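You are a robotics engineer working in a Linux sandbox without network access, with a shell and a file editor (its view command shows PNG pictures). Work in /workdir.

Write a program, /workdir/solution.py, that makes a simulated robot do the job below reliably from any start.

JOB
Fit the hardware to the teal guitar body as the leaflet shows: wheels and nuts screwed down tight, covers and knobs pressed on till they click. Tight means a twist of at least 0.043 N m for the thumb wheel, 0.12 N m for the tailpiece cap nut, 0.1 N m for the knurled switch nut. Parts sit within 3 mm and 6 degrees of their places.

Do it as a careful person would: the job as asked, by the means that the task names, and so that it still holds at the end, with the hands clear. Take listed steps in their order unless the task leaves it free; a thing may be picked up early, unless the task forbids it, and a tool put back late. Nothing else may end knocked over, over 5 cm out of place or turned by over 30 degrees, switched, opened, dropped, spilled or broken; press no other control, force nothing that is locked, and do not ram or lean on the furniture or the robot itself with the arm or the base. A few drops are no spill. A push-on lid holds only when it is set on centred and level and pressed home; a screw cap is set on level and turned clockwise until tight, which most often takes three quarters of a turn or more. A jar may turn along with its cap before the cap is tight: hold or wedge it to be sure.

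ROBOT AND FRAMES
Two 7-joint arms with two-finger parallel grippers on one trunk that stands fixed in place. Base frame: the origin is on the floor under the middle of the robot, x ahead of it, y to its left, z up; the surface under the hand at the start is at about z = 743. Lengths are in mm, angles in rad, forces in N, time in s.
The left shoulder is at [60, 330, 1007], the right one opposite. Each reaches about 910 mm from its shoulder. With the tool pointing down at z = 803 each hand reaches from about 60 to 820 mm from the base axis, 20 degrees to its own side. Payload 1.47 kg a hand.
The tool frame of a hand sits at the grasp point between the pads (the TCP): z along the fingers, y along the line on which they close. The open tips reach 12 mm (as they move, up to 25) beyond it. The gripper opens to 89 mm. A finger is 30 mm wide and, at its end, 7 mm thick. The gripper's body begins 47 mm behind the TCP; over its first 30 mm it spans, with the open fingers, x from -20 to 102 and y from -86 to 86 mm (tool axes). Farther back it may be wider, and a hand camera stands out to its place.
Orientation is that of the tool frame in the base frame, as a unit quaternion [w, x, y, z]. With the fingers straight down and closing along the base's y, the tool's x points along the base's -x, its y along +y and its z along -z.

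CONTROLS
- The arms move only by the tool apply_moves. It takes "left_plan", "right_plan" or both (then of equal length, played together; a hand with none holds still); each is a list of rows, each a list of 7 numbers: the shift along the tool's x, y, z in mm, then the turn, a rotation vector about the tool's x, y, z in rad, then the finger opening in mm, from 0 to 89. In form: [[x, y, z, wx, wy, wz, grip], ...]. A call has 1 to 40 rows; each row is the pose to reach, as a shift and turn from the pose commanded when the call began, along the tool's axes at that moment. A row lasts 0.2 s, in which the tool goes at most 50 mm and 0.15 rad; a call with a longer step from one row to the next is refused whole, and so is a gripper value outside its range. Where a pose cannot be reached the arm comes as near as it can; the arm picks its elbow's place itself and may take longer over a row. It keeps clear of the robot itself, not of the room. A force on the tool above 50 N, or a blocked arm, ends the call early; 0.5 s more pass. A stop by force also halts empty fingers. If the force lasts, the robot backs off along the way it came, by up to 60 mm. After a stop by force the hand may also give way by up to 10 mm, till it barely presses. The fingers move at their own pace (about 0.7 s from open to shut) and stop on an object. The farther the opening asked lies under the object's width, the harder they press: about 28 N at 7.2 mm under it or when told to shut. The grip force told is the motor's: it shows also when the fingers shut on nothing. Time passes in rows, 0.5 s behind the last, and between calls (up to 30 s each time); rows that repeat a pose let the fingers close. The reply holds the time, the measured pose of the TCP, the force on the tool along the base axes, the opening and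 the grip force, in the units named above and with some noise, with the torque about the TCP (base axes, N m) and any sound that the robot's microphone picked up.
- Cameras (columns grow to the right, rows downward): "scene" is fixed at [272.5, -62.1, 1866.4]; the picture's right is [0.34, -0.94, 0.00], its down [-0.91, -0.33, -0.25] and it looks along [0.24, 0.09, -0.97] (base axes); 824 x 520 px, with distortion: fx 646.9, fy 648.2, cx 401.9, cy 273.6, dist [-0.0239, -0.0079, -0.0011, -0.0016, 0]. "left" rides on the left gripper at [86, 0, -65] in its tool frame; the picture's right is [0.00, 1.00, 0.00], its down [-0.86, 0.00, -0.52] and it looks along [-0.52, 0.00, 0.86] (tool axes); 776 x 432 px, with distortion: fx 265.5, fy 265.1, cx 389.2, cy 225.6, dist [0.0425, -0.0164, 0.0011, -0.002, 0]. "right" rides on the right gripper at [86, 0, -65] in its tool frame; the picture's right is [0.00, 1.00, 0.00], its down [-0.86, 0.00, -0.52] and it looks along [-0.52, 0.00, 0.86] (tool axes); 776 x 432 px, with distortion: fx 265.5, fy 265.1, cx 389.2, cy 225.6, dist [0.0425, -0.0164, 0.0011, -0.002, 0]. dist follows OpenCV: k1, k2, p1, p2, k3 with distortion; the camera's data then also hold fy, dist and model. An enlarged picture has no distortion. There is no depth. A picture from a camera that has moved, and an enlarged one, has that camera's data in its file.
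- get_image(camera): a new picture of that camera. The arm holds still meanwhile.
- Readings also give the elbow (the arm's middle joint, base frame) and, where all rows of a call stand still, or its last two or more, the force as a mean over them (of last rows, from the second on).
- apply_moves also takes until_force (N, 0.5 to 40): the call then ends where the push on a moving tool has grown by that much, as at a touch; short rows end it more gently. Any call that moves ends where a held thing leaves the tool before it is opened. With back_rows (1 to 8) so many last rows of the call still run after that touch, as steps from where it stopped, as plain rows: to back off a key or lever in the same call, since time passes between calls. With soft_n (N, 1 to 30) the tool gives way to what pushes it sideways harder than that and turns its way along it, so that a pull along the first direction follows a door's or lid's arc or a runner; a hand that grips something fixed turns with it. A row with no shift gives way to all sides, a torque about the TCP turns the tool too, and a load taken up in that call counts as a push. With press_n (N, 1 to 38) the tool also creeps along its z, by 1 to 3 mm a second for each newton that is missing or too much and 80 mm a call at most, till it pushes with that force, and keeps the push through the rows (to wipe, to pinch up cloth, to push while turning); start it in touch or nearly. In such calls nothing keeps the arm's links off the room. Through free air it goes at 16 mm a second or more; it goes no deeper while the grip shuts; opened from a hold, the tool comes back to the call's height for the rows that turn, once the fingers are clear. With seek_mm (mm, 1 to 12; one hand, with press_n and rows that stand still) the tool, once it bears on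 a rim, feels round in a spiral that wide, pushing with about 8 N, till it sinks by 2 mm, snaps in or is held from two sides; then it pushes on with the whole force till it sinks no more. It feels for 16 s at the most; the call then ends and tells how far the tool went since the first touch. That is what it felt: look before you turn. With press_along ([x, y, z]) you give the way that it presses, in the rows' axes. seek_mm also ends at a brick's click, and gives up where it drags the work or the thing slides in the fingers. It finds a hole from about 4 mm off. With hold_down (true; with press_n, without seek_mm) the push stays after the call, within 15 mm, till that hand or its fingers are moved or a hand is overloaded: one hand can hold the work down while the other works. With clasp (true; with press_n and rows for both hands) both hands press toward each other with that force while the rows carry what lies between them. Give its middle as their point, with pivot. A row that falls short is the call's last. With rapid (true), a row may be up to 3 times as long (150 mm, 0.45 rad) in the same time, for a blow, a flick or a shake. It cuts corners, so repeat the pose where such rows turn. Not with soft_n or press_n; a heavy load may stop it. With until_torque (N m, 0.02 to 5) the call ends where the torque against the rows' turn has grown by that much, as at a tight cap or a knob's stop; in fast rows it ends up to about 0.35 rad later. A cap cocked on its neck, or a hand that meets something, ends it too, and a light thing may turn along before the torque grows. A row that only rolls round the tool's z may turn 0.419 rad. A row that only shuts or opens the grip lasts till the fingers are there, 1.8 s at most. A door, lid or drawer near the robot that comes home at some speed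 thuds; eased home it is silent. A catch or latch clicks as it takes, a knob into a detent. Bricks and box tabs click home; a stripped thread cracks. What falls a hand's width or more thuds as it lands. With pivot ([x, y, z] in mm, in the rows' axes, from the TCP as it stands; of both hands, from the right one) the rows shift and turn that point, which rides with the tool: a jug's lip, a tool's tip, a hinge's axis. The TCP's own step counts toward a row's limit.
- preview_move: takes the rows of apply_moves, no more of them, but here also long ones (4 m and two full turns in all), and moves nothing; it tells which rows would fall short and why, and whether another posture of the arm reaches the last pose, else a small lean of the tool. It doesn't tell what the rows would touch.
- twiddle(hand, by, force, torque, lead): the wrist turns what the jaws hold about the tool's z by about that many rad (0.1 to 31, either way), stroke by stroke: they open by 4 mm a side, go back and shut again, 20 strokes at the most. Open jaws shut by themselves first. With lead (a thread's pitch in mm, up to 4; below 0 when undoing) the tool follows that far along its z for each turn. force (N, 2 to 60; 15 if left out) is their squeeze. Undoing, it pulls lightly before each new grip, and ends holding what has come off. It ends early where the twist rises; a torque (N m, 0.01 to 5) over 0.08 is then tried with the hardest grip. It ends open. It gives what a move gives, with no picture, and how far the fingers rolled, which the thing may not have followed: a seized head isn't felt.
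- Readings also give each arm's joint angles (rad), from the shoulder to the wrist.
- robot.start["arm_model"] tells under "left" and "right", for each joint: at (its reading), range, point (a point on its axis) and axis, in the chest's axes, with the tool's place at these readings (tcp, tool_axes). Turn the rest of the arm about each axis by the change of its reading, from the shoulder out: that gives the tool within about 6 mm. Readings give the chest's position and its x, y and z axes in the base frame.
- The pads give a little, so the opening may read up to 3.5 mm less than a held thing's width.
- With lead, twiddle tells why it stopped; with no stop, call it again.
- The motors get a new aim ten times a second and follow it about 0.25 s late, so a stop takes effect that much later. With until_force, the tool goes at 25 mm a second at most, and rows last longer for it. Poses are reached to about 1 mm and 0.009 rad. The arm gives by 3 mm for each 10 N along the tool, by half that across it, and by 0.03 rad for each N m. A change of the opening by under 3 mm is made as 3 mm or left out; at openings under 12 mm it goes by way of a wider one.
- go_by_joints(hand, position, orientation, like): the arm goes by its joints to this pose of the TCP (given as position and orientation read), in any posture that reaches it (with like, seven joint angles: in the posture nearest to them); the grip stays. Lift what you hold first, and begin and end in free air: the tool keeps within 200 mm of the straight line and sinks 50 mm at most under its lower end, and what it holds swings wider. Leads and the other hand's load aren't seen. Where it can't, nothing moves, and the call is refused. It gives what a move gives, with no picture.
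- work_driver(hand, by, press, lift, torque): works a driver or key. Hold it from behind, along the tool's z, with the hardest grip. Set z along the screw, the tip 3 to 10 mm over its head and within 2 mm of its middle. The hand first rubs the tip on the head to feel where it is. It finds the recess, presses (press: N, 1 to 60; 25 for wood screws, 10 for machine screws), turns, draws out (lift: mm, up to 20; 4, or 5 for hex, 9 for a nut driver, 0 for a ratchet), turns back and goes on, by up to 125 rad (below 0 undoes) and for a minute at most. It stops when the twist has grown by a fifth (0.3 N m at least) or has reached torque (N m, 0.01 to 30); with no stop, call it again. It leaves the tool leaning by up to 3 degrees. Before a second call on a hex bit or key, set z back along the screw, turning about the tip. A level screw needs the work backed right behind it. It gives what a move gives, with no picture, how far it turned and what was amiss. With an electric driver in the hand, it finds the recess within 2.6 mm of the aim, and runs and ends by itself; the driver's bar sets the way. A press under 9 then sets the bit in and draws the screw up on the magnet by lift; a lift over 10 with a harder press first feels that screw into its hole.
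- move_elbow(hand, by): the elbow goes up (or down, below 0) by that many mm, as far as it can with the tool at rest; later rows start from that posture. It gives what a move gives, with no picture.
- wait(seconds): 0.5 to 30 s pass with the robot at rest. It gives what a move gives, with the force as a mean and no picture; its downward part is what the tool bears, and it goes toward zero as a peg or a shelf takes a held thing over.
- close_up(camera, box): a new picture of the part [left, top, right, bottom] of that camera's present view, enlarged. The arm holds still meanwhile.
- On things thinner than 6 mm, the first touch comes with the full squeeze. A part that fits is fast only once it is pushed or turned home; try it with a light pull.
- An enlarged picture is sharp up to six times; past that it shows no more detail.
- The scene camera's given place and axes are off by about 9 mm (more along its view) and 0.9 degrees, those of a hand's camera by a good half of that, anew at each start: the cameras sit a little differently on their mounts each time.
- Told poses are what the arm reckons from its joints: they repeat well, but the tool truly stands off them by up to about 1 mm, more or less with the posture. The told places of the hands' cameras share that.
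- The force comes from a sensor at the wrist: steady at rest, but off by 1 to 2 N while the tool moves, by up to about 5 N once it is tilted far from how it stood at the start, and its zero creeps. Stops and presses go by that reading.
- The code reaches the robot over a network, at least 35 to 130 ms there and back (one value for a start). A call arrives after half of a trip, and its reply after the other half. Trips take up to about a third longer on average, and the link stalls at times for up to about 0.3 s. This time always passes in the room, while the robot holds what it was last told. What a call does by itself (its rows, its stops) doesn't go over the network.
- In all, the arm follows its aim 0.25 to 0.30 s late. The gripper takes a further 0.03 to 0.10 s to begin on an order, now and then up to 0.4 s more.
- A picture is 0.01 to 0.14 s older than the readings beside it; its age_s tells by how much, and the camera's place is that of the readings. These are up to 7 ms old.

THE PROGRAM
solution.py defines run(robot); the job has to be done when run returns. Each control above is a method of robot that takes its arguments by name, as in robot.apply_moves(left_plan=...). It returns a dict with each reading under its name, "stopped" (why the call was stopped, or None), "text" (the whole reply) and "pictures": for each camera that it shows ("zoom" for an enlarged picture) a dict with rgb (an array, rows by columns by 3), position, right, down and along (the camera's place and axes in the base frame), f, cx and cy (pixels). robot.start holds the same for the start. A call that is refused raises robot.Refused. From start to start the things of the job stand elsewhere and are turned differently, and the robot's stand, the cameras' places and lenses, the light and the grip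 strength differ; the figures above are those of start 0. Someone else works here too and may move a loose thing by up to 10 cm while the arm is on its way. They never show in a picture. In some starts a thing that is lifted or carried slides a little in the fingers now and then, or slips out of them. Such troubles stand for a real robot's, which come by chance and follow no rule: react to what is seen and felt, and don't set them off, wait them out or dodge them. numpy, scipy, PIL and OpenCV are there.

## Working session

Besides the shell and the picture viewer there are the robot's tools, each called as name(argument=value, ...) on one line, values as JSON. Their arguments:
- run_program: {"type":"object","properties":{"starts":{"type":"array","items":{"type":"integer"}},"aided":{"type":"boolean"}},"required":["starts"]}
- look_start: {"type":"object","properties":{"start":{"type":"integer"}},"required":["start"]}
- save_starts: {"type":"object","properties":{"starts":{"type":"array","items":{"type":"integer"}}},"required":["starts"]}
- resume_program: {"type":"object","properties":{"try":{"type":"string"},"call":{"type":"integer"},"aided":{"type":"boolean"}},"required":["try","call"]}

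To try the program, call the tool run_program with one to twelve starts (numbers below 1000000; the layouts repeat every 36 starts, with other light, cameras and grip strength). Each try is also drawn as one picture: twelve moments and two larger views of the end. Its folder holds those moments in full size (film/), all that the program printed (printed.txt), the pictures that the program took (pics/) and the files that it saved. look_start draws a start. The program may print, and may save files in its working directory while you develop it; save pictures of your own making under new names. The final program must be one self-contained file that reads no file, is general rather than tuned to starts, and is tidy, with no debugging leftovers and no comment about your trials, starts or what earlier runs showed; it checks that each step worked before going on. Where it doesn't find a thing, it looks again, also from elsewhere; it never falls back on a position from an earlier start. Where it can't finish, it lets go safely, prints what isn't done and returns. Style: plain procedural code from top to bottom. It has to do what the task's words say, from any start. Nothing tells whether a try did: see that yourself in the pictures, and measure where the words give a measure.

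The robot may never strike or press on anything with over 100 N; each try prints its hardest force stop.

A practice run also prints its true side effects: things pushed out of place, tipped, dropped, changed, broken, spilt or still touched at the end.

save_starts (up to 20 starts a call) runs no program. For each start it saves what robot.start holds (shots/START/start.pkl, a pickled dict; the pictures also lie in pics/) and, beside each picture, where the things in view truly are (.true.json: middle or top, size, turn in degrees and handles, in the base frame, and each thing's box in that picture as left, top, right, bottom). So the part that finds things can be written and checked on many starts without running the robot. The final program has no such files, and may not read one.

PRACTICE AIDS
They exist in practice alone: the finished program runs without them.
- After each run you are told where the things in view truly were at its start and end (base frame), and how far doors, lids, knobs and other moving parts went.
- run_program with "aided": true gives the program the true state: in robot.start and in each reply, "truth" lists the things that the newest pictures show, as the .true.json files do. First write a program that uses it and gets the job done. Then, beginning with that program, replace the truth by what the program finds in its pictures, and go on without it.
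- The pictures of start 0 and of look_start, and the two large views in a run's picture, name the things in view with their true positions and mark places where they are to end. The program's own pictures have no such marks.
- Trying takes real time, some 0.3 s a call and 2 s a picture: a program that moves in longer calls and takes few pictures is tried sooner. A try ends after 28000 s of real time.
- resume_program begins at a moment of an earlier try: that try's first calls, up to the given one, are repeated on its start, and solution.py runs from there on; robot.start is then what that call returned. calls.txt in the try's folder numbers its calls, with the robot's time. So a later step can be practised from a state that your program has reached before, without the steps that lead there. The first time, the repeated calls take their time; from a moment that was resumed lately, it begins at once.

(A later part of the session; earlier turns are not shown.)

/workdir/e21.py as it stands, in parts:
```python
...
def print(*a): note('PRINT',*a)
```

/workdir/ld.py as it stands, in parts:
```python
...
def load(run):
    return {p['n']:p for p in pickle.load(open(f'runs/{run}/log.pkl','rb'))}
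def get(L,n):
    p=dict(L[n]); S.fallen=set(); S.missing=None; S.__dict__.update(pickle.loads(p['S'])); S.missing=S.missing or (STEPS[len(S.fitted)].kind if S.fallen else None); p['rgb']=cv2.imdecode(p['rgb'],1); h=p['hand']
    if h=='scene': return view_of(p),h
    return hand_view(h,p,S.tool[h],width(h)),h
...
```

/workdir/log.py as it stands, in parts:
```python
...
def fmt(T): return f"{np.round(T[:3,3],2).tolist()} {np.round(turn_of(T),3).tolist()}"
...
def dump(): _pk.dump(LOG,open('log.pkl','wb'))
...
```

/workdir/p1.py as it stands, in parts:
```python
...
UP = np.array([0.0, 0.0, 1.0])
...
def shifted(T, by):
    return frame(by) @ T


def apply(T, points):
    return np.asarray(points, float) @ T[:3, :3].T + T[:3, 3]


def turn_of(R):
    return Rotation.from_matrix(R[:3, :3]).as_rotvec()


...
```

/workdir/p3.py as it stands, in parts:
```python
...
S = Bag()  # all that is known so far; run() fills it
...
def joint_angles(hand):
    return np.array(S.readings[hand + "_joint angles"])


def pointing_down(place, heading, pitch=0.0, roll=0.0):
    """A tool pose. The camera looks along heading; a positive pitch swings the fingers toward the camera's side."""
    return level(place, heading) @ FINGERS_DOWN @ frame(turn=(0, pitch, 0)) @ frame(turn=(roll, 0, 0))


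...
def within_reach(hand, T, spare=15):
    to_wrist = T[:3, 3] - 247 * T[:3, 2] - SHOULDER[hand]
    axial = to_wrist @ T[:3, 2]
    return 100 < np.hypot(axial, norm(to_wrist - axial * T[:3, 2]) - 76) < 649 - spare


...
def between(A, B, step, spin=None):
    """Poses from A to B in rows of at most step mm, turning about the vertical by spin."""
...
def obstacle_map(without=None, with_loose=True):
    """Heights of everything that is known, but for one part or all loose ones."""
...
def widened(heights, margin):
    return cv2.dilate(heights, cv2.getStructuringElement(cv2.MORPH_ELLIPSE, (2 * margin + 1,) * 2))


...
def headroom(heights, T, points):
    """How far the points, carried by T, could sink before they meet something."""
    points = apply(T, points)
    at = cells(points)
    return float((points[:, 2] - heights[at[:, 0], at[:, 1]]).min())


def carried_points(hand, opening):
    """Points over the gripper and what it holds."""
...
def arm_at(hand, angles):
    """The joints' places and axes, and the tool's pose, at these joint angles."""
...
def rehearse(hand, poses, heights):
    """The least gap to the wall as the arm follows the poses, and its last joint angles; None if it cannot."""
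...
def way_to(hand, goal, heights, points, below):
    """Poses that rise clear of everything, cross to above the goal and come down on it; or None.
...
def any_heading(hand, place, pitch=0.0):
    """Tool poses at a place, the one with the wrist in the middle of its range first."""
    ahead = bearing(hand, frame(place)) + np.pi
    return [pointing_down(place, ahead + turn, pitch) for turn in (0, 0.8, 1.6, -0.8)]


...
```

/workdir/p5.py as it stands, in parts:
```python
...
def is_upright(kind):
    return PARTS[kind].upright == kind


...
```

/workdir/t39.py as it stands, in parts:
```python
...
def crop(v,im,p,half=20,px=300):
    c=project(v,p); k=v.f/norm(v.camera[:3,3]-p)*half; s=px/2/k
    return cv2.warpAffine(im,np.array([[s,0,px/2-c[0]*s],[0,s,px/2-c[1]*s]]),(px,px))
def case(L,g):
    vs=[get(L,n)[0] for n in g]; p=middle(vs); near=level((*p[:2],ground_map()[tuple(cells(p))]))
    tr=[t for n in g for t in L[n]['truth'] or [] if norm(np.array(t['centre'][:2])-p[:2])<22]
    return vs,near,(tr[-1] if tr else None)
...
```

```bash
cd /workdir && cat p7.py p9.py; cat log.py; cat e21.py eo.py
```

```text
# ---------------------------------------------------------------- checking and making fast

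def hand_over(step, z, opening):
    """Bring a hand upright over the seat, its finger tips z above the body. Tells which hand.

    Screwing swings the elbow about, so it falls to the right hand, which is far from the wall.
    """
    for hand in ("right", "left") if step.thread else sorted(HANDS, key=lambda one: S.tool[one][2, 3]):
        place = apply(S.body, (*step.at, z + tip_reach(opening)))
        goals = [pointing_down(place, yaw_of(S.body) + turn) for turn in turns_of(step.kind)]
        goals = [T for T in goals if strain(hand, shifted(T, -z * UP), z) is not None]
        goals.sort(key=lambda T: strain(hand, T, 0) + 3 * abs(wrap(yaw_of(T) - yaw_of(S.tool[hand]))))
        if goals:
            use(hand)
            try:
                travel(hand, goals[:8], opening=opening)
            except NoWay:
                continue
            return hand
    raise Setback(f"no hand gets over the seat of the {step.kind}")


def inspect(step):
    """Look at a seat. Tells the hand, and the part's pose on the body if the part is on that seat."""
    size = PARTS[step.kind]
    for attempt in range(2):
        hand = hand_over(step, max(step.entry, step.taken + size.height) + 15, min(size.width + 30, 89))
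        if see_body(hand) or attempt:
            break
        follow_body(hand)
    seat_pose = S.body @ frame((*step.at, step.home))
    view = look(hand, np.r_[corners_of(step.kind, seat_pose, 8), corners_of(step.kind, shifted(seat_pose, 10 * UP), 8)])
    view.blockers += carried(body_shape(), S.body).solids
    found = []
    for rise in np.arange(0, min(step.entry, step.taken + 6) - step.home + 0.1, 1.5):
        spin = 1e-4 if is_round(step.kind) else 0.02
        T = fit([view], size.shape, seat_pose @ frame(rise * UP), (0.15, 0.15, 2, 0.03, 0.03, spin), (1.2, 1, 0.8, 0.6, 0.5, 0.4))
        found.append((agreement(view, size.shape, T)[0], T))
    share, T = max(found, key=lambda one: one[0])
    S.last_share = share
    return hand, inv(S.body) @ T if share > (0.4 if step.kind in FAINT else 0.61) else None


def is_home(step, T):
    return T is not None and abs(T[2, 3] - step.home) < 2.2 and tilt_of(T) < 0.1


def upright_at(step, z, heading):
    """The tool pose upright over the seat, with the TCP z above the body."""
    return pointing_down(apply(S.body, (*step.at, z)), heading)


def screw(hand, step, T):
    """Turn the part that sits on its thread at T till it is tight. Tells whether the twist rose as asked."""
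    grip, thread, z = GRIPS[step.kind], step.thread, T[2, 3]
    opening, heading, above_top = round(grip.width + 8, 1), yaw_of(S.aimed[hand]), PARTS[step.kind].height + 2

    def grip_at(z):
        return upright_at(step, max(z + grip.low, thread.floor) + tip_reach(grip.width), heading)

    S.opening[hand] = opening
    settle_on(hand, shifted(grip_at(z), above_top * UP))
    if lower(hand, above_top) and S.tool[hand][2, 3] > grip_at(z)[2, 3] + 1.5:
        raise Setback(f"a finger met something beside the {step.kind}")
    for _ in range(thread.turns + 2):
        reply = call("twiddle", hand=hand, by=2 * np.pi, force=15, torque=thread.torque, lead=thread.lead)
        S.aimed[hand], gripped = S.tool[hand], abs(width(hand) - opening - 1) < 3.5
        tight = gripped and "rose to the torque" in reply["text"]
        if tight or reply["stopped"] or not gripped:
            break
        z = max(step.home, z - thread.lead)
        settle_on(hand, grip_at(z), within=1.0)
    rise(hand, 35)
    return tight


def push_home(hand, step, T):
    """Press on the part that sits on its seat at T with the tips of the shut fingers."""
    S.opening[hand] = 12
    top = T[2, 3] + PARTS[step.kind].height + tip_reach(12)
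    settle_on(hand, upright_at(step, top + 5, yaw_of(S.aimed[hand])))
    if lower(hand, 10):
        press(hand, (15, 25, 34))
    rise(hand, 35)


# ---------------------------------------------------------------- the job

def begin(robot):
    start = robot.start
    S.robot, S.readings, S.arm_model = robot, start, start["arm_model"]
    S.chest = frame(start["chest position"], turn_of(np.transpose(start["chest axes"])))
    S.tool = {hand: tool_in(start, hand) for hand in HANDS}
    S.aimed = dict(S.tool)
    S.opening = {hand: 89 for hand in HANDS}
    S.held = {hand: None for hand in HANDS}
    S.in_hand = {}
    S.lens = {hand: view_of(start["pictures"][hand]) for hand in HANDS}
    S.mount = {hand: inv(S.tool[hand]) @ S.lens[hand].told for hand in HANDS}
    S.body = S.mat = S.board = S.leaflet = None
    S.body_by = {}  # the arms reckon places a little differently
    S.clearest = {}
    S.wall, S.wall_seen = SHOULDER["left"][1] + 150, False
    S.loose, S.fitted = [], []
    S.missing = None  # the kind of the part that last went missing; it may have fallen over
    S.lost_at, S.searched_in_vain = (550, 200), False
    S.clicks = 0


def first_view(hand):
    start = S.robot.start
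    return hand_view(hand, start["pictures"][hand], tool_in(start, hand), start[hand + "_grip_width"])


def get_bearings():
    """Find the body, calibrate both hand cameras on it, and find the parts and what stands around."""
    S.body = body_in(first_view("right"))
    for hand in ("right", "left"):
        for attempt in range(3):
            try:
                if S.body is None or attempt:
                    use(hand)
                    S.body = find_body(hand)
                calibrate(hand)
                break
            except Setback as why:
                print(why)
        else:
            raise Stuck(f"the {hand} camera cannot be calibrated on the guitar body")
        note_surroundings(first_view(hand))
        search([(x, y, 1010) for x, y in VIEWPOINTS[hand]], lambda: False)
    search(MORE_VIEWPOINTS, all_found)


def holder():
    return next((hand for hand in HANDS if S.held[hand] is not None), None)


def draw_back():
    """After a setback: note a part that has left the fingers, and lift the working hand clear."""
    hand = min(HANDS, key=lambda one: S.tool[one][2, 3])
    if S.held[hand] is not None:
        pause(hand)
        try:
            check_hold(hand)
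        except Setback as why:
            print(why)
    room = headroom(widened(obstacle_map(), 10), S.tool[hand], carried_points(hand, S.opening[hand]))
    if room < 10:
        rise(hand, min(10 - room, 50), step=5)


def take_upright(step):
    """Take a part for this step; one that has fallen over is stood up first. Tells with which hand."""
    for _ in range(6):
        hand = holder() or take(find(step.kind), step)
        if is_upright(S.held[hand].kind):
            return hand
        lay_aside(hand)
    raise Setback(f"the {step.kind} does not stay upright")


def fit_part(step):
    """Do one step of the leaflet; after a setback, look how things stand and go on from there."""
    S.clicks, clumsy, maybe_seated = 0, 0, False
    for attempt in range(16):
        try:
            if attempt:
                draw_back()
            if clumsy >= 2 and holder():
                lay_aside(holder())
                clumsy = 0
            hand, T = inspect(step) if maybe_seated and not holder() else (None, None)
            if T is None:
                hand = take_upright(step)
                S.clicks, maybe_seated = 0, True
                seat(hand, step)
                hand, T = inspect(step)
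            if T is None:
                raise Setback(f"the {step.kind} is not on its seat")
            if step.thread:
                if not screw(hand, step, T):
                    raise Setback(f"the {step.kind} is not tight yet")
                hand, T = inspect(step)
            elif step.clicks and not (S.clicks and is_home(step, T)):
                push_home(hand, step, T)
                hand, T = inspect(step)
            if not is_home(step, T):
                if T is not None and not step.thread:  # it is to be taken off and set on anew
                    S.loose.append(new_part(step.kind, S.body @ T, 1))
                    maybe_seated = False
                raise Setback(f"the {step.kind} is not home")
            S.fitted.append(new_part(step.kind, None, 1, level((*step.at, step.home), np.pi * round(yaw_of(T) / np.pi))))
            return
        except Setback as why:
            print(why)
            clumsy += holder() is not None
    raise Stuck(f"the {step.kind} could not be fitted")


def clear_away():
    """Lay down what is held, and take both hands away from the work."""
    for action in (draw_back, lambda: holder() and lay_aside(holder()), lambda: park("right"), lambda: park("left")):
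        try:
            action()
        except Setback as why:
            print(why)


def run(robot):
    begin(robot)
    try:
        get_bearings()
        for step in STEPS:
            fit_part(step)
        print("All the hardware is fitted.")
    except Stuck as why:
        print(f"Stopped: {why}. Not fitted: {', '.join(step.kind for step in STEPS[len(S.fitted):])}.")
    clear_away()


import pickle as _pk, time as _tm, inspect as _ins, sys as _sys
LOG=[]; _N=[0]; _TR=[None]; _F=open('trace.txt','w')
def fmt(T): return f"{np.round(T[:3,3],2).tolist()} {np.round(turn_of(T),3).tolist()}"
_print=print
def note(*a): _print(*a,file=_F,flush=True)
def _where():
    f=_sys._getframe(2); out=[]
    while f and len(out)<4:
        if f.f_code.co_name not in('run','_run','_w','fit_part','resume','go','play','move','<module>','_run_code','_run_module_as_main'): out.append(f.f_code.co_name)
        f=f.f_back
    return '<'.join(out)
_call=call
def call(control,**a):
    try: r=_call(control,**a)
    except Exception as e: note('REFUSED',control,e); raise
    _N[0]+=1; w=_where()
    if r.get('truth') is not None: _TR[0]=r['truth']
    for k,p in (r.get('pictures') or {}).items():
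        if control=='close_up' and 'survey' in w and not (KEEP_ALL or S.missing): continue
        p=dict(p); p['rgb']=cv2.imencode('.png',p['rgb'])[1]; p['hand']=a.get('camera'); p['tag']=w; p['n']=_N[0]; p['mount']=S.mount[a['camera']].copy() if a.get('camera') in S.mount else None
        p['r']={k:v for k,v in S.readings.items() if k not in('pictures','text','arm_model','truth')}; p['truth']=r.get('truth'); p['S']=_pk.dumps(_state()); LOG.append(p)
    h=a.get('hand') or a.get('camera') or ('left' if 'left_plan' in a else 'right')
    if control in('get_image','close_up'):
        if not (control=='close_up' and 'survey' in w): note(_N[0],control,h,w)
    else:
        extra=' | '.join(l for l in r['text'].split('\n') if not l.startswith(('left','right','chest','time','hardest','stops so')))
        note(_N[0],r['time'],control[:7],h[0],w,r[h+'_position'],'F',r[h+'_wrist_force'],'M',r[h+'_wrist_torque'],'w',r[h+'_grip_width'],'hd',round(yaw_of(S.tool[h]),2),'j3/7',r[h+'_joint angles'][2],r[h+'_joint angles'][6],'gap',round(wall_gap(*arm_at('left',joint_angles('left'))[:2])),extra.replace('the force on the tool changed by as much as was asked; the commanded pose now lies on the row\'s line, as far along as the tool got','TOUCH'))
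    return r
KEEP_ALL=False
def _state():
    d={k:v for k,v in S.__dict__.items() if k not in('robot','readings','lens')}
    d['lens']={h:Bag(f=v.f,centre=v.centre,size=v.size) for h,v in S.lens.items()}
    d['readings']={k:v for k,v in S.readings.items() if k not in('pictures','text','arm_model','truth')}
    return d
def checkpoint(tag):
    note('CHECKPOINT',tag,_N[0]); _pk.dump(_state(),open(f'state_{_N[0]}.pkl','wb'))
def restore(robot,path,n):
    S.__dict__.update(_pk.load(open(f'/workdir/{path}/state_{n}.pkl','rb'))); S.robot=robot; _N[0]=n; S.__dict__.setdefault('missing',None); S.__dict__.setdefault('searched_in_vain',False); S.__dict__.setdefault('clearest',{})
def dump(): _pk.dump(LOG,open('log.pkl','wb'))
def _trace(name,after):
    f=globals()[name]
    def _w(*a,**k):
        r=f(*a,**k); note('   >',name,after(r,*a,**k)); return r
    globals()[name]=_w
_trace('see_again',lambda r,h,p,rad:f'{p.kind} change {r:.2f} clear {p.clearness:.2f} {fmt(p.pose)}')
_trace('see_body',lambda r,h:f'{r} {S.body_share:.2f} {fmt(S.body)}')
_trace('aim',lambda r,h,st:f'share {S.last_share:.2f} hand {fmt(S.in_hand[h]@FINGERS_DOWN)} body {fmt(S.body)} part-on-body {fmt(inv(S.body)@S.tool[h]@S.in_hand[h])}')
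_trace('ease_down',lambda r,h,st:f'{r} {fmt(inv(S.body)@S.tool[h]@S.in_hand[h])}')
_trace('catch_thread',lambda r,h:f'{r}')
_trace('approach',lambda r,p,st:f'{p.kind} {r[0]} cost {r[1].cost:.0f} pitch {r[1].pitch} opening {r[1].opening} {fmt(p.pose)}')
_trace('inspect',lambda r,st:f'{st.kind} share {S.last_share:.2f} {None if r[1] is None else fmt(r[1])} TRUTH '+str([(t['name'][-6:],t['centre'],t.get('yaw'),t.get('tilt'),t.get('foot_top_z')) for t in (_TR[0] or []) if st.kind.split()[-1] in t['name'] and norm(np.array(t['centre'][:2])-apply(S.body,(*st.at,0))[:2])<20]))
_run=run
def print(*a): _print(round(S.readings['time']),_N[0],*a); note('PRINT',*a)
_fit_part=fit_part
def fit_part(step):
    checkpoint(f'{len(S.fitted)} {step.kind}'); _fit_part(step); dump()
def resume(robot,path,n,last=16):
    restore(robot,path,n)
    try:
        for step in STEPS[len(S.fitted):last]: fit_part(step)
    except Stuck as why: print('STUCK',why)
    clear_away()
def run(robot):
    try: (go if 'go' in globals() else _run)(robot)
    except Exception as e:
        import traceback; note(traceback.format_exc()); _print('CRASH',repr(e)[:150],[(f.name,f.lineno) for f in traceback.extract_tb(e.__traceback__)][-4:])
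    finally: dump()

import random as _rd, copy as _cp
_R=_rd.Random(0)
def _near(p,r=45): return [(t['name'],t['centre'],t['tilt'],t['yaw']) for t in (_TR[0] or []) if norm(np.array(t['centre'][:2])-p[:2])<r]
_trace('examine',lambda r,p:f'{p.kind} {p.clearness:.2f} {p.pose[:3,3].round()} => '+str([(q.kind,round(float(q.clearness),2),fmt(q.pose)) for q in S.loose if apart(q.pose,p.pose)<25])+' TRUTH '+str(_near(p.pose[:3,3],30)))
_sq=sequel_cost; FORCE=[False]
def sequel_cost(hand,kind,step,turn,pitch,heights):
    if FORCE[0]: return 300*(0.6+pitch) if pitch<0 else None
    return _sq(hand,kind,step,turn,pitch,heights)
def truth_of(kind,hand):
    known=[q.pose[:2,3] for q in S.loose]+[pose_of(q)[:2,3] for q in S.fitted]
    call('get_image',camera='scene'); tr=list(_TR[0]); call('get_image',camera=hand); tr+=_TR[0]
    c=[t for t in tr if kind in t['name'] and all(norm(np.array(t['centre'][:2])-k)>6 for k in known)]
    return min(c,key=lambda t:norm(np.array(t['centre'][:2])-S.lost_at)) if c else None
def drop(step):
    part=find(step.kind); FORCE[0]=True
    try: hand=take(part,step)
    finally: FORCE[0]=False
    heights,points,goals=widened(obstacle_map(),10),carried_points(hand,S.opening[hand]),[]
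    for _ in range(80):
        p=(_R.uniform(420,680),_R.uniform(-100,330))
        T=pointing_down((*p,0),_R.uniform(-3.14,3.14),_R.uniform(.8,1.1)); T=shifted(T,(_R.uniform(5,45)-headroom(heights,T,points))*UP)
        if strain(hand,T,30) is not None and T[2,3]<890: goals.append(T)
    travel(hand,goals[:12]); check_hold(hand); let_go(hand); pause(hand,8); rise(hand,60,20)
    return truth_of(step.kind,hand)
def go(robot):
    begin(robot)
    try: get_bearings()
    except Stuck as why: print('STUCK',why); return
    _R.seed(int(S.loose[0].pose[0,3]*10))
    for k in _R.choice(ORDERS):
        step=STEPS[k]; t=None
        for _ in range(3):
            try: t=drop(step); break
            except Setback as why:
                note('PRINT drop:',why); draw_back()
                if holder(): let_go(holder())
            except Stuck: break
        if t is None: note('RESULT',step.kind,'no drop'); continue
        what=f"tilt {t['tilt']} at {t['centre']} body {np.round(apply(inv(S.body),t['centre']))}"
        note('DROP',step.kind,what); t0,n0=S.readings['time'],_N[0]; S.missing=step.kind; res='FAIL rounds'
        c=np.array(t['centre'][:2])+[_R.uniform(-3,3),_R.uniform(-3,3)]; guess=new_part(step.kind,level((*c,ground_map()[tuple(cells(c))])),1); hist=[]
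        others=list(S.loose)
        try: examine(guess)
        except Setback as why: print(why); draw_back()
        for attempt in range(8):
            try:
                if holder(): lay_aside(holder())
                find(step.kind); part=next(q for q in loose(step.kind) if not any(q is o for o in others)); hist.append(part.kind[len(step.kind):] or 'up')
                if is_upright(part.kind):
                    tr=[x for x in _near(part.pose[:3,3],8)]; res='ok' if tr and tr[0][2]<20 else f'FAIL misread {tr}'; break
                lay_aside(take(part,step))
            except Setback as why: print(why); hist.append('!'); draw_back()
            except (Stuck,StopIteration) as why: res='FAIL '+str(why); break
        note('RESULT',step.kind,res,hist,round(S.readings['time']-t0),'s calls',n0,_N[0],what); dump()
        if res!='ok': break
    clear_away()
def print(*a): note('PRINT',*a)
ORDERS=[[12,12,4,4],[4,4,13,13],[13,4,0,0]]
```

```bash
cd /workdir && grep -n "PRINT\|RESULT\|DROP\|examine" runs/033_start2/trace.txt | cut -c1-330 | head -50; echo; grep -n "PRINT\|RESULT\|DROP\|> examine" runs/033_start4/trace.txt | cut -c1-330 | head -40
```

```text
48:PRINT drop: the black knob is not where it was
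51:185 294.8 apply_m l travel<views_around<examine<survey [609.3, 327.0, 822.6] F [-0.7, 0.4, -0.3] M [-0.05, -0.1, 0.0] w 88.7 hd -1.05 j3/7 -0.04 2.086 gap 40 
52:187 300.9 apply_m l travel<views_around<examine<survey [607.9, 328.4, 822.1] F [-0.7, 0.3, -0.2] M [-0.05, -0.11, 0.01] w 88.7 hd -2.74 j3/7 0.136 0.452 gap 21 
53:189 309.9 apply_m l travel<views_around<examine<survey [597.3, 309.0, 818.3] F [-0.8, 0.0, -0.1] M [0.0, -0.1, -0.02] w 88.7 hd 1.04 j3/7 0.38 -1.492 gap 16 
54:   > examine black knob 1.00 [608. 327. 740.] => [('black knob', 0.72, '[608.43, 328.26, 740.61] [0.008, 0.012, 0.0]')] TRUTH [('black knob', [609.0, 328.0, 747.0], 0, -158.0)]
75:DROP black knob tilt 85 at [554.0, -62.0, 797.0] body [114.  58.  12.]
76:208 351.0 apply_m r travel<views_around<examine [553.9, -60.2, 867.1] F [0.3, -0.1, 0.5] M [0.0, 0.04, 0.01] w 88.7 hd -0.54 j3/7 1.127 -1.63 gap 46 
77:209 close_up right look<views_around<examine
78:210 355.5 apply_m r travel<views_around<examine [553.9, -61.2, 866.9] F [0.4, -0.1, 0.6] M [0.02, 0.06, 0.01] w 88.7 hd -2.64 j3/7 0.761 0.286 gap 46 
79:211 close_up right look<views_around<examine
80:212 360.0 apply_m r travel<views_around<examine [554.0, -60.5, 867.2] F [0.3, -0.1, 0.5] M [0.02, 0.05, 0.01] w 88.7 hd 1.54 j3/7 0.379 2.231 gap 46 
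81:213 close_up right look<views_around<examine
82:   > examine black knob 1.00 [553. -61. 785.] => [('black knob on its side', 0.79, '[554.25, -60.85, 784.72] [0.036, 0.101, -0.656]')] TRUTH [('black knob', [554.0, -62.0, 797.0], 85, -125.0)]
101:229 397.4 go_by_j r swing_elbow<use<views_around<examine [489.3, -165.5, 1020.2] F [0.5, 0.0, 0.5] M [0.01, 0.07, 0.01] w 32.8 hd -2.78 j3/7 -0.026 -0.002 gap 46 
102:230 402.2 apply_m r travel<views_around<examine<lay_aside [535.7, -79.6, 867.0] F [0.2, 0.1, 0.4] M [-0.02, 0.01, 0.02] w 88.7 hd -0.56 j3/7 0.154 -2.059 gap 46 
103:231 close_up right look<views_around<examine<lay_aside
104:232 406.8 apply_m r travel<views_around<examine<lay_aside [535.3, -79.5, 866.7] F [0.7, 0.1, 0.4] M [-0.01, 0.09, 0.02] w 88.7 hd -2.66 j3/7 -0.106 -0.023 gap 46 
105:233 close_up right look<views_around<examine<lay_aside
106:234 411.3 apply_m r travel<views_around<examine<lay_aside [535.0, -80.0, 867.2] F [0.1, -0.2, 0.4] M [0.03, 0.01, 0.01] w 88.7 hd 1.53 j3/7 -0.422 1.976 gap 46 
107:235 close_up right look<views_around<examine<lay_aside
108:   > examine black knob 0.79 [535. -80. 785.] => [('black knob on its head', 1.0, '[533.94, -79.95, 784.42] [0.001, 0.002, -0.0]')] TRUTH [('black knob', [534.0, -81.0, 792.0], 180, -90.0)]
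127:251 444.2 apply_m r travel<views_around<examine<lay_aside [535.6, -79.6, 866.9] F [0.1, 0.1, 0.6] M [-0.01, 0.02, 0.03] w 88.7 hd -0.56 j3/7 0.449 -1.96 gap 46 
128:252 close_up right look<views_around<examine<lay_aside
129:253 448.6 apply_m r travel<views_around<examine<lay_aside [535.6, -80.0, 866.9] F [0.2, 0.0, 0.4] M [-0.01, 0.04, 0.02] w 88.7 hd -2.66 j3/7 0.152 0.04 gap 46 
130:254 close_up right look<views_around<examine<lay_aside
131:255 453.1 apply_m r travel<views_around<examine<lay_aside [534.9, -80.1, 866.9] F [0.6, -0.3, 0.6] M [0.04, 0.09, 0.02] w 88.7 hd 1.53 j3/7 -0.133 2.059 gap 46 
132:256 close_up right look<views_around<examine<lay_aside
133:   > examine black knob 1.00 [535. -80. 785.] => [('black knob on its side', 0.81, '[538.66, -83.49, 784.36] [-0.119, -0.05, -2.622]')] TRUTH [('black knob', [540.0, -83.0, 797.0], 85, -62.0)]
151:   > examine black knob 0.81 [485.  52. 785.] => [] TRUTH [('black knob', [487.0, 54.0, 792.0], 0, -59.0)]
152:PRINT the right hand has no free way
153:PRINT the right hand has no free way
154:PRINT the right hand has no free way
155:PRINT the right hand has no free way
156:PRINT the right hand has no free way
157:RESULT black knob FAIL rounds [' on its side', ' on its head', ' on its side', '!', '!', '!', '!', '!'] 140 s calls 207 270 tilt 85 at [554.0, -62.0, 797.0] body [114.  58.  12.]
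158:PRINT the right hand has no free way

62:DROP black knob tilt 90 at [538.0, -35.0, 797.0] body [-3. 85. 11.]
70:   > examine black knob 1.00 [540. -32. 786.] => [('black knob on its side', 0.75, '[538.41, -35.44, 785.3] [0.001, -0.001, 1.776]')] TRUTH [('black knob', [538.0, -35.0, 797.0], 90, -168.0)]
88:   > examine black knob 0.78 [541.  50. 786.] => [] TRUTH [('black knob', [540.0, 50.0, 792.0], 0, -56.0)]
89:PRINT the right hand has no free way
90:PRINT the right hand has no free way
91:PRINT the right hand has no free way
92:PRINT the right hand has no free way
93:PRINT the right hand has no free way
94:PRINT the right hand has no free way
95:PRINT the right hand has no free way
96:RESULT black knob FAIL rounds [' on its side', '!', '!', '!', '!', '!', '!', '!'] 48 s calls 211 232 tilt 90 at [538.0, -35.0, 797.0] body [-3. 85. 11.]
97:PRINT the right hand has no free way
```

```bash
cd /workdir && cat ld.py ds.py t41.py t39.py tr rs mk
```

```text
for f in ('p1','p2','p3','p4','p5','p6','p7','p9','dv'): exec(open(f+'.py').read())
def load(run):
    return {p['n']:p for p in pickle.load(open(f'runs/{run}/log.pkl','rb'))}
def get(L,n):
    p=dict(L[n]); S.fallen=set(); S.missing=None; S.__dict__.update(pickle.loads(p['S'])); S.missing=S.missing or (STEPS[len(S.fitted)].kind if S.fallen else None); p['rgb']=cv2.imdecode(p['rgb'],1); h=p['hand']
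    if h=='scene': return view_of(p),h
    return hand_view(h,p,S.tool[h],width(h)),h
def fmt(T): return f"{np.round(T[:3,3],2).tolist()} {np.round(turn_of(T),3).tolist()}"
# dataset of close-ups of loose parts: (run, tag, state, picture, hand, tool, opening, truths)
import glob, json
from PIL import Image
NAMES={'saddle bridge':'saddle bridge','tailpiece':'tailpiece','switch ring':'switch ring','soapbar pickup':'pickup','knurled switch nut':'switch nut','soapbar cover':'cover','thumb wheel':'thumb wheel','tailpiece cap nut':'cap nut','gold knob':'gold knob','black knob':'black knob'}
def centre_ray(v,z):
    c=v.camera; ray=c[:3,:3]@np.r_[(v.size/2-v.centre)/v.f,1]; return c[:3,3]+ray*(z-c[2,3])/ray[2]
def survey_views(run,wide=False):
    L=load(run); k=min(n for n in L if 'see_again' in L[n]['tag']); truths={}
    for n in L:
        if n<k:
            for t in L[n]['truth'] or []: truths[(t['name'],*np.round(np.array(t['centre'])/8))]=t
    m0={}
    for n in L:
        if n<=k and L[n]['hand'] in HANDS: v,h=get(L,n); m0[h]=inv(v.tool)@view_of({**L[n],'rgb':v.rgb}).told
    get(L,k); S.clearest={}
    if not wide:
        for _,v,_ in survey_views(run,True): note_surroundings(v)
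    S.loose=[]; hand=None; cal=[L[n]['position'] for n in L if 'calibrate' in L[n]['tag']]
    for f in sorted(glob.glob(f'runs/{run}/pics/*.json'),key=lambda f:int(f.split('/')[-1].split('_')[0]))[3:]:
        p=json.load(open(f))
        if norm(np.subtract(p['position'],L[k]['position']))<.5: break
        if 'zoom' not in f: hand=f.split('_')[-1][:-5]
        if hand is None or any(norm(np.subtract(p['position'],c))<.5 for c in cal) or ('zoom' in f)==wide: continue
        p['rgb']=np.array(Image.open(f[:-4]+'png').convert('RGB')); told=frame(p['position'],turn_of(np.c_[p['right'],p['down'],p['along']]))
        yield f.split('/')[-1],hand_view(hand,p,told@inv(m0[hand]),89),list(truths.values())
def again_views(run):
    L=load(run)
    for n,p in L.items():
        if 'see_again' in p['tag']:
            v,h=get(L,n); yield n,v,p['truth']
def target(v,truths,within=22):
    best=None
    for t in truths:
        d=norm(centre_ray(v,t['centre'][2])-t['centre'])
        if d<within and (best is None or d<best[0]): best=(d,t)
    return None if best is None else best[1]
def true_pose(t):
    kind=NAMES[t['name']]; return kind,level((*t['centre'][:2],t['centre'][2]-PARTS[kind].height/2),np.radians(t['yaw'])+(np.pi/2 if kind in('saddle bridge','tailpiece','pickup','cover') else 0))
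# collect examine cases with truth; cache views and hypotheses
exec(open('t39.py').read().split("if __name__")[0])
from multiprocessing import Pool
def holes_of(shape): return Bag(edges=shape.edges[(shape.edges[:,6:9]==shape.edges[:,9:12]).all(1)],solids=shape.solids)
def hs(vs,k,T):
    a=[agreement(v,holes_of(PARTS[k].shape),T,.4) for v in vs]; a=[s for s,c in a if c]
    return np.mean(a) if a else .5
def one(run):
    L=load(run); out=[]
    for i,g in enumerate(groups(L)):
        vs,near,t=case(L,g)
        if t is None or t['tilt']<20 or not S.missing or S.missing not in t['name']: continue
        F=judge(vs,near); F=[(o[0],hs(vs,o[1],o[2]),o[1],o[2]) for o in F[:4]]
        for v in vs: v.rgb=v.rgb.copy()
        out.append((run,i,g,t,F))
    return out
if __name__=='__main__':
    R=sum(Pool(2).map(one,sys.argv[1:]),[]); pickle.dump(R,open('tmp/cases.pkl','wb'))
    for run,i,g,t,F in R: print(run[4:],i,len(g),t['name'][-10:],t['tilt'],[(k.replace('on its ','')[-9:],round(float(s),2),round(float(h),2),round(float(yaw_of(T)),1)) for s,h,k,T in F[:3]])
# replay examine: python t39.py RUN:i,j ... ; bare RUN lists the groups
exec(open('ld.py').read()); exec(open('ds.py').read())
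def groups(L):
    G=[]
    for n in [n for n in L if 'views_around' in L[n]['tag']]:
        if G and len(G[-1])<3 and n-G[-1][-1]<=3: G[-1].append(n)
        else: G.append([n])
    return G
def middle(vs):
    A=np.eye(3)*1e-3; b=A@centre_ray(vs[0],ground_map()[tuple(cells(vs[0].tool[:3,3]))]+8)
    for v in vs:
        d=unit(v.camera[:3,:3]@np.r_[(v.size/2-v.centre)/v.f,1]); P=np.eye(3)-np.outer(d,d); A=A+P; b=b+P@v.camera[:3,3]
    return np.linalg.solve(A,b)
def crop(v,im,p,half=20,px=300):
    c=project(v,p); k=v.f/norm(v.camera[:3,3]-p)*half; s=px/2/k
    return cv2.warpAffine(im,np.array([[s,0,px/2-c[0]*s],[0,s,px/2-c[1]*s]]),(px,px))
def case(L,g):
    vs=[get(L,n)[0] for n in g]; p=middle(vs); near=level((*p[:2],ground_map()[tuple(cells(p))]))
    tr=[t for n in g for t in L[n]['truth'] or [] if norm(np.array(t['centre'][:2])-p[:2])<22]
    return vs,near,(tr[-1] if tr else None)
def judge(vs,near):
    guesses=[]
    for view in vs:
        for kind in kinds_to_tell_apart(True): guesses+=sorted(sightings(view,kind,near,20,True),key=lambda o:-o[0])[:3]
    F=sorted([settled(vs,k,T,1.5,.1) for s,k,T in guesses if s>.4],key=lambda o:-o[0]); out=[]
    for o in F:
        if not any(o[1]==q[1] and norm(o[2][:3,0]-q[2][:3,0])<.5 for q in out): out.append(o)
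    return out
if __name__=='__main__':
    ims=[]
    for a in sys.argv[1:]:
        run,_,pick=a.partition(':'); L=load(run)
        for i,g in enumerate(groups(L)):
            if pick and str(i) not in pick.split(','): continue
            vs,near,t=case(L,g); print(run,i,g,t and (t['name'],t['centre'],t['tilt']))
            if not pick: continue
            F=judge(vs,near)
            for o in F[:3]: print('   joint',round(o[0],2),o[1],fmt(o[2]),[round(float(clearness(v,o[1],o[2])),2) for v in vs])
            o=F[0] if F else (0,'cap nut',near)
            row=[crop(v,draw(v,PARTS[o[1]].shape,o[2]),np.array(t['centre']) if t else apply(near,(0,0,8)),px=330,half=17) for v in vs]
            ims.append(np.hstack(row+[0*row[0]]*(3-len(row))))
    if ims:
        if len(ims)>3: ims+=[0*ims[0]]*(len(ims)%2); ims=[np.hstack(ims[i:i+2]) for i in range(0,len(ims),2)]
        cv2.imwrite('tmp/a.png',np.vstack(ims))
#!/bin/bash
# tr RUN from to : compact trace
awk -v a=$2 -v b=$3 '{ if ($1 ~ /^[0-9]+$/) n=$1; if (n>=a && n<=b) print }' /workdir/runs/$1/trace.txt | sed -E 's/ apply_m / /; s/ M \[[^]]*\]//; s/ hd .* gap -?[0-9]+//; s/<[a-z_<]*//; s/stopped in row ([0-9]+) \([a-z]+ hand\):/r\1/; s/, /,/g' | grep -v -E '^[0-9]+ (close_up|get_image)' | cut -c1-${4:-200}
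#!/bin/bash
# ./rs RUN [width] : story of the recoveries
grep -h "RESULT\|^DROP\|PRINT\|> examine\|> approach\|> see_again\|Trace" runs/$1/trace.txt | sed 's/np.float64//g; s/tailpiece cap/cap/g; s/\(\.[0-9]\)[0-9]*,/\1,/g' | cut -c1-${2:-230}
#!/bin/bash
cd /workdir; cat p1.py p2.py p3.py p4.py $(ls p5.py p6.py p7.py 2>/dev/null) p9.py "$@" > solution.py && python3 -m py_compile solution.py
```

```bash
cd /workdir && sed -n '134,153p' runs/033_start2/trace.txt | cut -c1-260; echo; sed -n '78,90p' runs/033_start4/trace.txt | cut -c1-260; ls runs/033_start4 runs/033_start4/film | head -40; tail -5 runs/033_start4/calls.txt | cut -c1-300
```

```text
257 460.4 apply_m r travel<approach<take [529.4, -88.2, 873.7] F [0.0, -0.6, 1.2] M [0.01, 0.11, 0.07] w 48.8 hd -2.63 j3/7 0.243 2.199 gap 46 
   > approach black knob on its side right cost 35 pitch 0.8 opening 39 [538.66, -83.49, 784.36] [-0.119, -0.05, -2.622]
258 close_up right look<see_again<take
   > see_again black knob on its side change 0.69 clear 0.81 [538.08, -83.39, 784.3] [-0.134, -0.054, -2.615]
259 462.1 apply_m r settle_on<take [529.0, -87.9, 838.4] F [0.1, -0.6, 1.2] M [0.0, 0.13, 0.08] w 38.8 hd -2.62 j3/7 0.398 2.255 gap 46 
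260 close_up right look<see_again<take
   > see_again black knob on its side change 0.60 clear 0.81 [537.98, -83.37, 784.8] [-0.137, -0.037, -2.616]
261 463.3 apply_m r settle_on<take [529.1, -87.8, 836.7] F [0.0, -0.7, 1.0] M [0.03, 0.11, 0.08] w 38.8 hd -2.62 j3/7 0.431 2.276 gap 46 
262 466.3 apply_m r lower<take [529.1, -87.8, 814.1] F [0.0, -0.8, 1.1] M [0.04, 0.11, 0.09] w 38.8 hd -2.62 j3/7 0.496 2.3 gap 46 
263 467.5 apply_m r pause<set_opening<take [529.1, -87.8, 814.0] F [0.2, -0.6, 1.1] M [0.02, 0.13, 0.09] w 24.8 hd -2.62 j3/7 0.496 2.3 gap 46 
264 468.5 apply_m r pause<take [529.1, -87.8, 814.0] F [0.1, -0.7, 1.1] M [0.02, 0.11, 0.08] w 24.8 hd -2.62 j3/7 0.496 2.3 gap 46 
265 469.9 apply_m r rise<take [529.0, -88.6, 833.7] F [-0.1, -0.9, 0.7] M [0.06, 0.07, 0.09] w 24.8 hd -2.62 j3/7 0.454 2.262 gap 46 
266 476.4 apply_m r travel<lay_aside [490.6, 61.8, 823.0] F [0.4, -0.2, -0.2] M [0.02, 0.05, 0.0] w 24.8 hd -2.1 j3/7 0.572 -0.068 gap 46 
267 478.6 apply_m r lower<lay_aside [490.7, 62.1, 813.9] F [0.5, 0.0, 0.7] M [0.02, 0.06, -0.01] w 24.8 hd -2.09 j3/7 0.567 -0.066 gap 46 stopped in row 6 (right hand): TOUCH
268 479.7 apply_m r lower<lay_aside [490.7, 62.1, 813.9] F [0.5, -0.1, 0.6] M [0.03, 0.05, -0.01] w 24.8 hd -2.09 j3/7 0.567 -0.066 gap 46 stopped in row 3 (right hand): TOUCH
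269 480.7 apply_m r pause<set_opening<let_go<lay_aside [490.7, 62.1, 813.8] F [0.6, -0.1, 0.5] M [0.05, 0.06, -0.02] w 33.7 hd -2.09 j3/7 0.567 -0.066 gap 46 
270 482.3 apply_m r lay_aside [497.8, 75.1, 841.6] F [0.3, -0.1, 0.5] M [0.05, 0.03, 0.0] w 33.7 hd -2.09 j3/7 0.503 -0.182 gap 46 
   > examine black knob 0.81 [485.  52. 785.] => [] TRUTH [('black knob', [487.0, 54.0, 792.0], 0, -59.0)]
PRINT the right hand has no free way
PRINT the right hand has no free way

223 339.6 apply_m r settle_on<take [534.6, -19.5, 835.9] F [0.7, 0.6, 0.4] M [0.0, 0.07, -0.09] w 38.4 hd 1.78 j3/7 -0.065 2.363 gap 45 
224 342.6 apply_m r lower<take [535.1, -18.8, 812.9] F [0.9, 0.5, 0.5] M [0.02, 0.1, -0.11] w 38.4 hd 1.78 j3/7 -0.066 2.382 gap 45 
225 344.4 apply_m r pause<set_opening<take [534.8, -19.1, 812.8] F [1.0, 0.4, 0.3] M [0.0, 0.09, -0.12] w 24.4 hd 1.78 j3/7 -0.066 2.393 gap 45 
226 345.4 apply_m r pause<take [534.9, -19.1, 812.8] F [1.0, 0.4, 0.4] M [0.02, 0.1, -0.12] w 24.4 hd 1.78 j3/7 -0.066 2.393 gap 45 
227 346.8 apply_m r rise<take [534.5, -19.1, 832.8] F [1.0, 0.5, 0.3] M [0.0, 0.09, -0.13] w 24.4 hd 1.78 j3/7 -0.072 2.374 gap 45 
228 355.0 apply_m r travel<lay_aside [540.8, 62.2, 823.7] F [0.6, 0.6, 0.4] M [-0.03, 0.08, -0.05] w 24.4 hd -1.57 j3/7 0.463 -0.578 gap 45 
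229 357.0 apply_m r lower<lay_aside [540.8, 62.5, 814.5] F [0.8, 0.5, 1.2] M [-0.01, 0.11, -0.06] w 24.4 hd -1.57 j3/7 0.457 -0.572 gap 45 stopped in row 6 (right hand): TOUCH
230 358.1 apply_m r lower<lay_aside [540.9, 62.5, 814.5] F [0.9, 0.6, 0.8] M [-0.04, 0.09, -0.05] w 24.4 hd -1.57 j3/7 0.457 -0.572 gap 45 stopped in row 2 (right hand): TOUCH
231 359.1 apply_m r pause<set_opening<let_go<lay_aside [540.8, 62.5, 814.5] F [0.6, 0.5, 0.7] M [-0.01, 0.08, -0.04] w 33.6 hd -1.57 j3/7 0.457 -0.572 gap 45 
232 361.0 apply_m r lay_aside [539.2, 81.8, 849.4] F [0.8, 0.4, 0.9] M [0.01, 0.1, -0.06] w 33.6 hd -1.57 j3/7 0.319 -0.728 gap 45 
   > examine black knob 0.78 [541.  50. 786.] => [] TRUTH [('black knob', [540.0, 50.0, 792.0], 0, -56.0)]
PRINT the right hand has no free way
PRINT the right hand has no free way
runs/033_start4:
calls.txt
film
film.png
log.pkl
pics
printed.txt
solution.py
trace.txt

runs/033_start4/film:
00_0s.png
01_21s.png
02_50s.png
03_69s.png
04_92s.png
05_111s.png
06_141s.png
07_169s.png
08_214s.png
09_256s.png
10_313s.png
11_361s.png
228 355.0 s apply_moves
229 357.0 s apply_moves
230 358.1 s apply_moves
231 359.1 s apply_moves
232 361.0 s apply_moves
```

```bash
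cd /workdir && cat > t42.py <<'EOF'
exec(open('ld.py').read()); exec(open('ds.py').read())
L=load('033_start4'); n=max(L); v,h=get(L,n); print(n,h,joint_angles(h), S.wall)
for pitch in (0.95,0.5,-0.5):
    T=pointing_down((539.2,81.8,849.4),-1.57,pitch); print(pitch,T[:3,2].round(2),within_reach(h,T,4))
T=pointing_down((539.2,81.8,849.4),-1.57,-0.5)
def res(a):
    P=arm_at(h,a)[2]; return np.r_[P[:3,3]-T[:3,3],100*turn_of(P@inv(T)),100*(a[2]-0.319)]
a0=joint_angles(h); a0[6]=-0.728
a=least_squares(res,a0).x; print(a.round(2),np.round(S.arm_model[h]['range'],2).tolist())
S.tool[h]=S.aimed[h]=T; S.readings[h+'_joint angles']=a.tolist(); S.readings[h+'_grip_width']=33.6; S.opening[h]=33; S.loose=[p for p in S.loose if is_upright(p.kind)]
heights,points=widened(obstacle_map(),10),carried_points(h,89)
for dz in (0,20,40,60,100,150): 
    G=shifted(T,dz*UP); print(dz,within_reach(h,G,4),headroom(heights,G,points),rehearse(h,between(T,G,20),heights))
for g in any_heading(h,(430,-330,1270))+any_heading(h,(540,50,870)): print(way_to(h,g,heights,points,0) is not None)
EOF
OMP_NUM_THREADS=1 python t42.py
```

```text
222 right [ 0.909  0.96  -0.065  1.143 -0.653  1.686  2.363] 497.3156729071532
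0.95 [-0.    0.81 -0.58] True
0.5 [-0.    0.48 -0.88] True
-0.5 [ 0.   -0.48 -0.88] False
[ 0.79  1.28  0.32  0.39 -0.62  1.89 -0.71] [[-3.05, 3.05], [-2.02, 2.06], [-3.05, 3.05], [-0.05, 3.16], [-3.05, 3.05], [-1.66, 3.11], [-3.05, 3.05]]
0 False 36.44970317480272 None
20 False 56.44970317480272 None
40 False 76.44970317480272 None
60 False 96.44970317480272 None
100 False 136.44970317480272 None
150 False 186.44970317480272 None
False
False
False
False
False
False
False
False
```

```bash
cd /workdir && python - <<'EOF'
import pickle, numpy as np
from types import SimpleNamespace as Bag
R=pickle.load(open('tmp/cases.pkl','rb'))
for run,i,g,t,F in R:
    print(run[4:],i,len(g),t['name'][-10:],t['tilt'],[(k.replace('on its ','')[-9:],round(float(s),2),round(float(h),2),round(float(np.arctan2(-T[0,1],T[1,1])),1)) for s,h,k,T in F[:3]])
EOF
```

```text
start1 0 1 gold knob 85 [('knob side', 0.82, 0.5, -2.0), ('knob side', 0.8, 0.5, 1.2), ('knob side', 0.46, 0.5, -0.4)]
start1 1 3 gold knob 85 [('knob side', 0.91, 1.0, -2.0), ('knob side', 0.75, 0.21, 1.2)]
start1 3 3 ce cap nut 139 [('umb wheel', 0.48, 0.33, -0.0), ('cap nut', 0.4, 0.5, 0.0), (' nut head', 0.4, 0.44, 0.0)]
start1 4 3 ce cap nut 139 [('umb wheel', 0.46, 0.28, -0.0), ('cap nut', 0.46, 0.5, -0.0), (' nut side', 0.38, 0.06, -2.7)]
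start1 7 3 ce cap nut 139 [('cap nut', 0.45, 0.5, -0.0), ('umb wheel', 0.44, 0.33, -0.0), ('witch nut', 0.38, 0.51, 0.1)]
start1 9 3 ce cap nut 139 [('umb wheel', 0.43, 0.27, -0.0), ('witch nut', 0.39, 0.4, 0.0), (' nut side', 0.35, 0.0, -2.8)]
start1 12 3 ce cap nut 139 [('cap nut', 0.49, 0.5, -0.0), ('umb wheel', 0.46, 0.3, -0.0), (' nut side', 0.4, 0.0, -2.8)]
start2 1 3 black knob 85 [('knob side', 0.79, 0.22, -0.7), ('knob side', 0.74, 1.0, 2.5), ('cap nut', 0.26, 0.5, 0.0)]
start2 2 3 black knob 180 [('knob head', 1.0, 1.0, -0.0), ('gold knob', 0.49, 0.03, -0.0)]
start2 3 3 black knob 85 [('knob side', 0.81, 0.98, -2.6), ('knob side', 0.72, 0.4, 0.5), ('cap nut', 0.23, 0.5, 0.0)]
start4 0 3 black knob 90 [('knob side', 0.75, 0.94, 1.8), ('knob side', 0.65, 0.43, -1.4), ('cap nut', 0.2, 0.5, 0.0)]
start5 1 3 ce cap nut 90 [(' nut side', 0.72, 0.19, -0.1), (' nut side', 0.71, 1.0, 3.1), (' nut head', 0.42, 0.41, 0.0)]
start5 2 3 ce cap nut 180 [(' nut head', 0.82, 0.97, 0.0), ('cap nut', 0.81, 0.5, -0.0), ('umb wheel', 0.39, 0.51, 0.0)]
start7 0 2 black knob 90 [('knob side', 0.86, 1.0, -3.0), ('knob side', 0.67, 0.41, 0.1)]
start7 2 3 black knob 180 [('knob head', 0.91, 1.0, -0.0), ('knob side', 0.18, 0.0, 1.5)]
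start7 3 3 black knob 90 [('knob side', 0.9, 1.0, 2.6), ('knob side', 0.73, 0.45, -0.5), ('cap nut', 0.28, 0.5, 0.0)]
start7 5 3 ce cap nut 157 [(' nut head', 0.69, 0.94, 0.0), ('cap nut', 0.43, 0.5, 0.0), ('umb wheel', 0.41, 0.4, -0.0)]
start7 6 3 ce cap nut 157 [(' nut head', 0.71, 1.0, 0.0), ('cap nut', 0.5, 0.5, 0.0), ('umb wheel', 0.41, 0.49, 0.0)]
start7 7 3 ce cap nut 157 [(' nut head', 0.65, 0.98, 0.0), (' nut side', 0.4, 0.55, -3.0), ('umb wheel', 0.37, 0.33, 0.0)]
start7 8 3 ce cap nut 157 [('cap nut', 0.81, 0.5, 0.0), (' nut head', 0.69, 0.94, 0.0), (' nut side', 0.38, 0.26, -2.9)]
start7 9 3 ce cap nut 157 [('cap nut', 0.43, 0.5, 0.0), ('umb wheel', 0.42, 0.37, -0.0), (' nut side', 0.4, 0.22, -2.9)]
start7 10 3 ce cap nut 157 [(' nut head', 0.78, 1.0, 0.0), ('cap nut', 0.47, 0.5, 0.0), ('umb wheel', 0.39, 0.36, -0.0)]
start7 11 3 ce cap nut 90 [(' nut side', 0.62, 0.01, -0.5), (' nut side', 0.6, 0.46, 2.7), ('cap nut', 0.45, 0.5, -0.0)]
start7 12 2 ce cap nut 180 [(' nut head', 0.92, 0.99, 0.0), ('cap nut', 0.87, 0.5, 0.0), ('umb wheel', 0.49, 0.75, -0.0)]
start7 13 3 ce cap nut 90 [(' nut side', 0.64, 0.95, 2.6), (' nut side', 0.6, 0.13, -0.6), (' nut head', 0.46, 0.49, -0.0)]
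start10 0 3 gold knob 85 [('knob side', 0.83, 0.98, 3.1), ('knob side', 0.62, 0.36, -0.0)]
start10 2 2 ce cap nut 88 [(' nut side', 0.73, 0.38, -0.4), (' nut side', 0.63, 0.44, 2.7), (' nut head', 0.49, 0.46, -0.0)]
start10 3 3 ce cap nut 180 [(' nut head', 0.81, 0.98, -0.0), ('cap nut', 0.79, 0.5, -0.0), ('umb wheel', 0.42, 0.47, -0.0)]
start10 4 3 ce cap nut 88 [(' nut side', 0.68, 0.35, 2.0), (' nut side', 0.64, 0.56, -1.2), ('cap nut', 0.44, 0.5, 0.0)]
start10 5 3 ce cap nut 180 [('cap nut', 0.83, 0.5, -0.0), (' nut head', 0.81, 0.97, 0.0), ('umb wheel', 0.46, 0.62, -0.0)]
start12 1 3 ce cap nut 88 [(' nut side', 0.71, 1.0, -2.4), (' nut side', 0.42, 0.5, 2.3), (' nut head', 0.39, 0.48, -0.0)]
start14 0 3 ce cap nut 88 [(' nut side', 0.67, 1.0, 2.8), (' nut side', 0.54, 0.25, -0.3), ('umb wheel', 0.42, 0.49, 0.0)]
start14 2 3 ce cap nut 88 [(' nut side', 0.7, 0.36, -0.9), (' nut side', 0.64, 1.0, 2.3), ('umb wheel', 0.46, 0.53, -0.0)]
start14 3 3 ce cap nut 180 [('cap nut', 0.81, 0.5, 0.0), (' nut head', 0.71, 0.97, -0.0), (' nut side', 0.38, 0.5, -2.7)]
```

```bash
cd /workdir && cat > t43.py <<'EOF'
exec(open('t39.py').read().split("if __name__")[0])
R=pickle.load(open('tmp/cases.pkl','rb')); ims=[]; C=[]
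Ls={}
for run,i,g,t,F in R:
    if 'cap' in t['name'] and 80<t['tilt']<100:
        L=load(run); vs,near,t=case(L,g)
        F=sorted([f for f in F if f[2].endswith('side')],key=lambda f:-(f[0]+(2 if (run,i)==('033_start10',2) else .4)*f[1]))
        T=F[0][3]; print(run,i,t['centre'],t['yaw'],fmt(T))
        C.append((run,i,vs,T))
        row=[crop(v,v.rgb,apply(T,(0,0,8.5)),px=260,half=14) for v in vs]; ims.append(np.hstack(row+[0*row[0]]*(3-len(row))))
pickle.dump(C,open('tmp/sidecaps.pkl','wb'))
ims+=[0*ims[0]]*(len(ims)%2); ims=[np.hstack(ims[i:i+2]) for i in range(0,len(ims),2)]
cv2.imwrite('tmp/a.png',np.vstack(ims)[...,::-1])
EOF
OMP_NUM_THREADS=1 python t43.py
```

```text
033_start5 1 [601.0, 197.0, 748.0] -94.0 [600.71, 196.64, 740.43] [0.051, -0.0, 3.076]
033_start7 11 [586.0, -36.0, 793.0] 64.0 [585.04, -35.46, 785.58] [0.084, -0.02, 2.652]
033_start7 13 [589.0, -27.0, 793.0] 59.0 [588.27, -26.95, 785.69] [0.073, -0.04, 2.585]
033_start10 2 [550.0, -68.0, 793.0] -114.0 [549.04, -66.9, 785.25] [0.139, -0.028, 2.692]
033_start10 4 [584.0, 51.0, 793.0] 23.0 [585.17, 48.89, 785.28] [-0.064, -0.097, -1.191]
033_start12 1 [475.0, 190.0, 756.0] 132.0 [474.84, 189.69, 748.32] [-0.04, -0.014, -2.389]
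033_start14 0 [531.0, 209.0, 748.0] 70.0 [530.22, 209.43, 740.43] [0.071, -0.006, 2.799]
033_start14 2 [502.0, -39.0, 793.0] -139.0 [501.74, -38.21, 785.85] [0.058, -0.024, 2.301]
```

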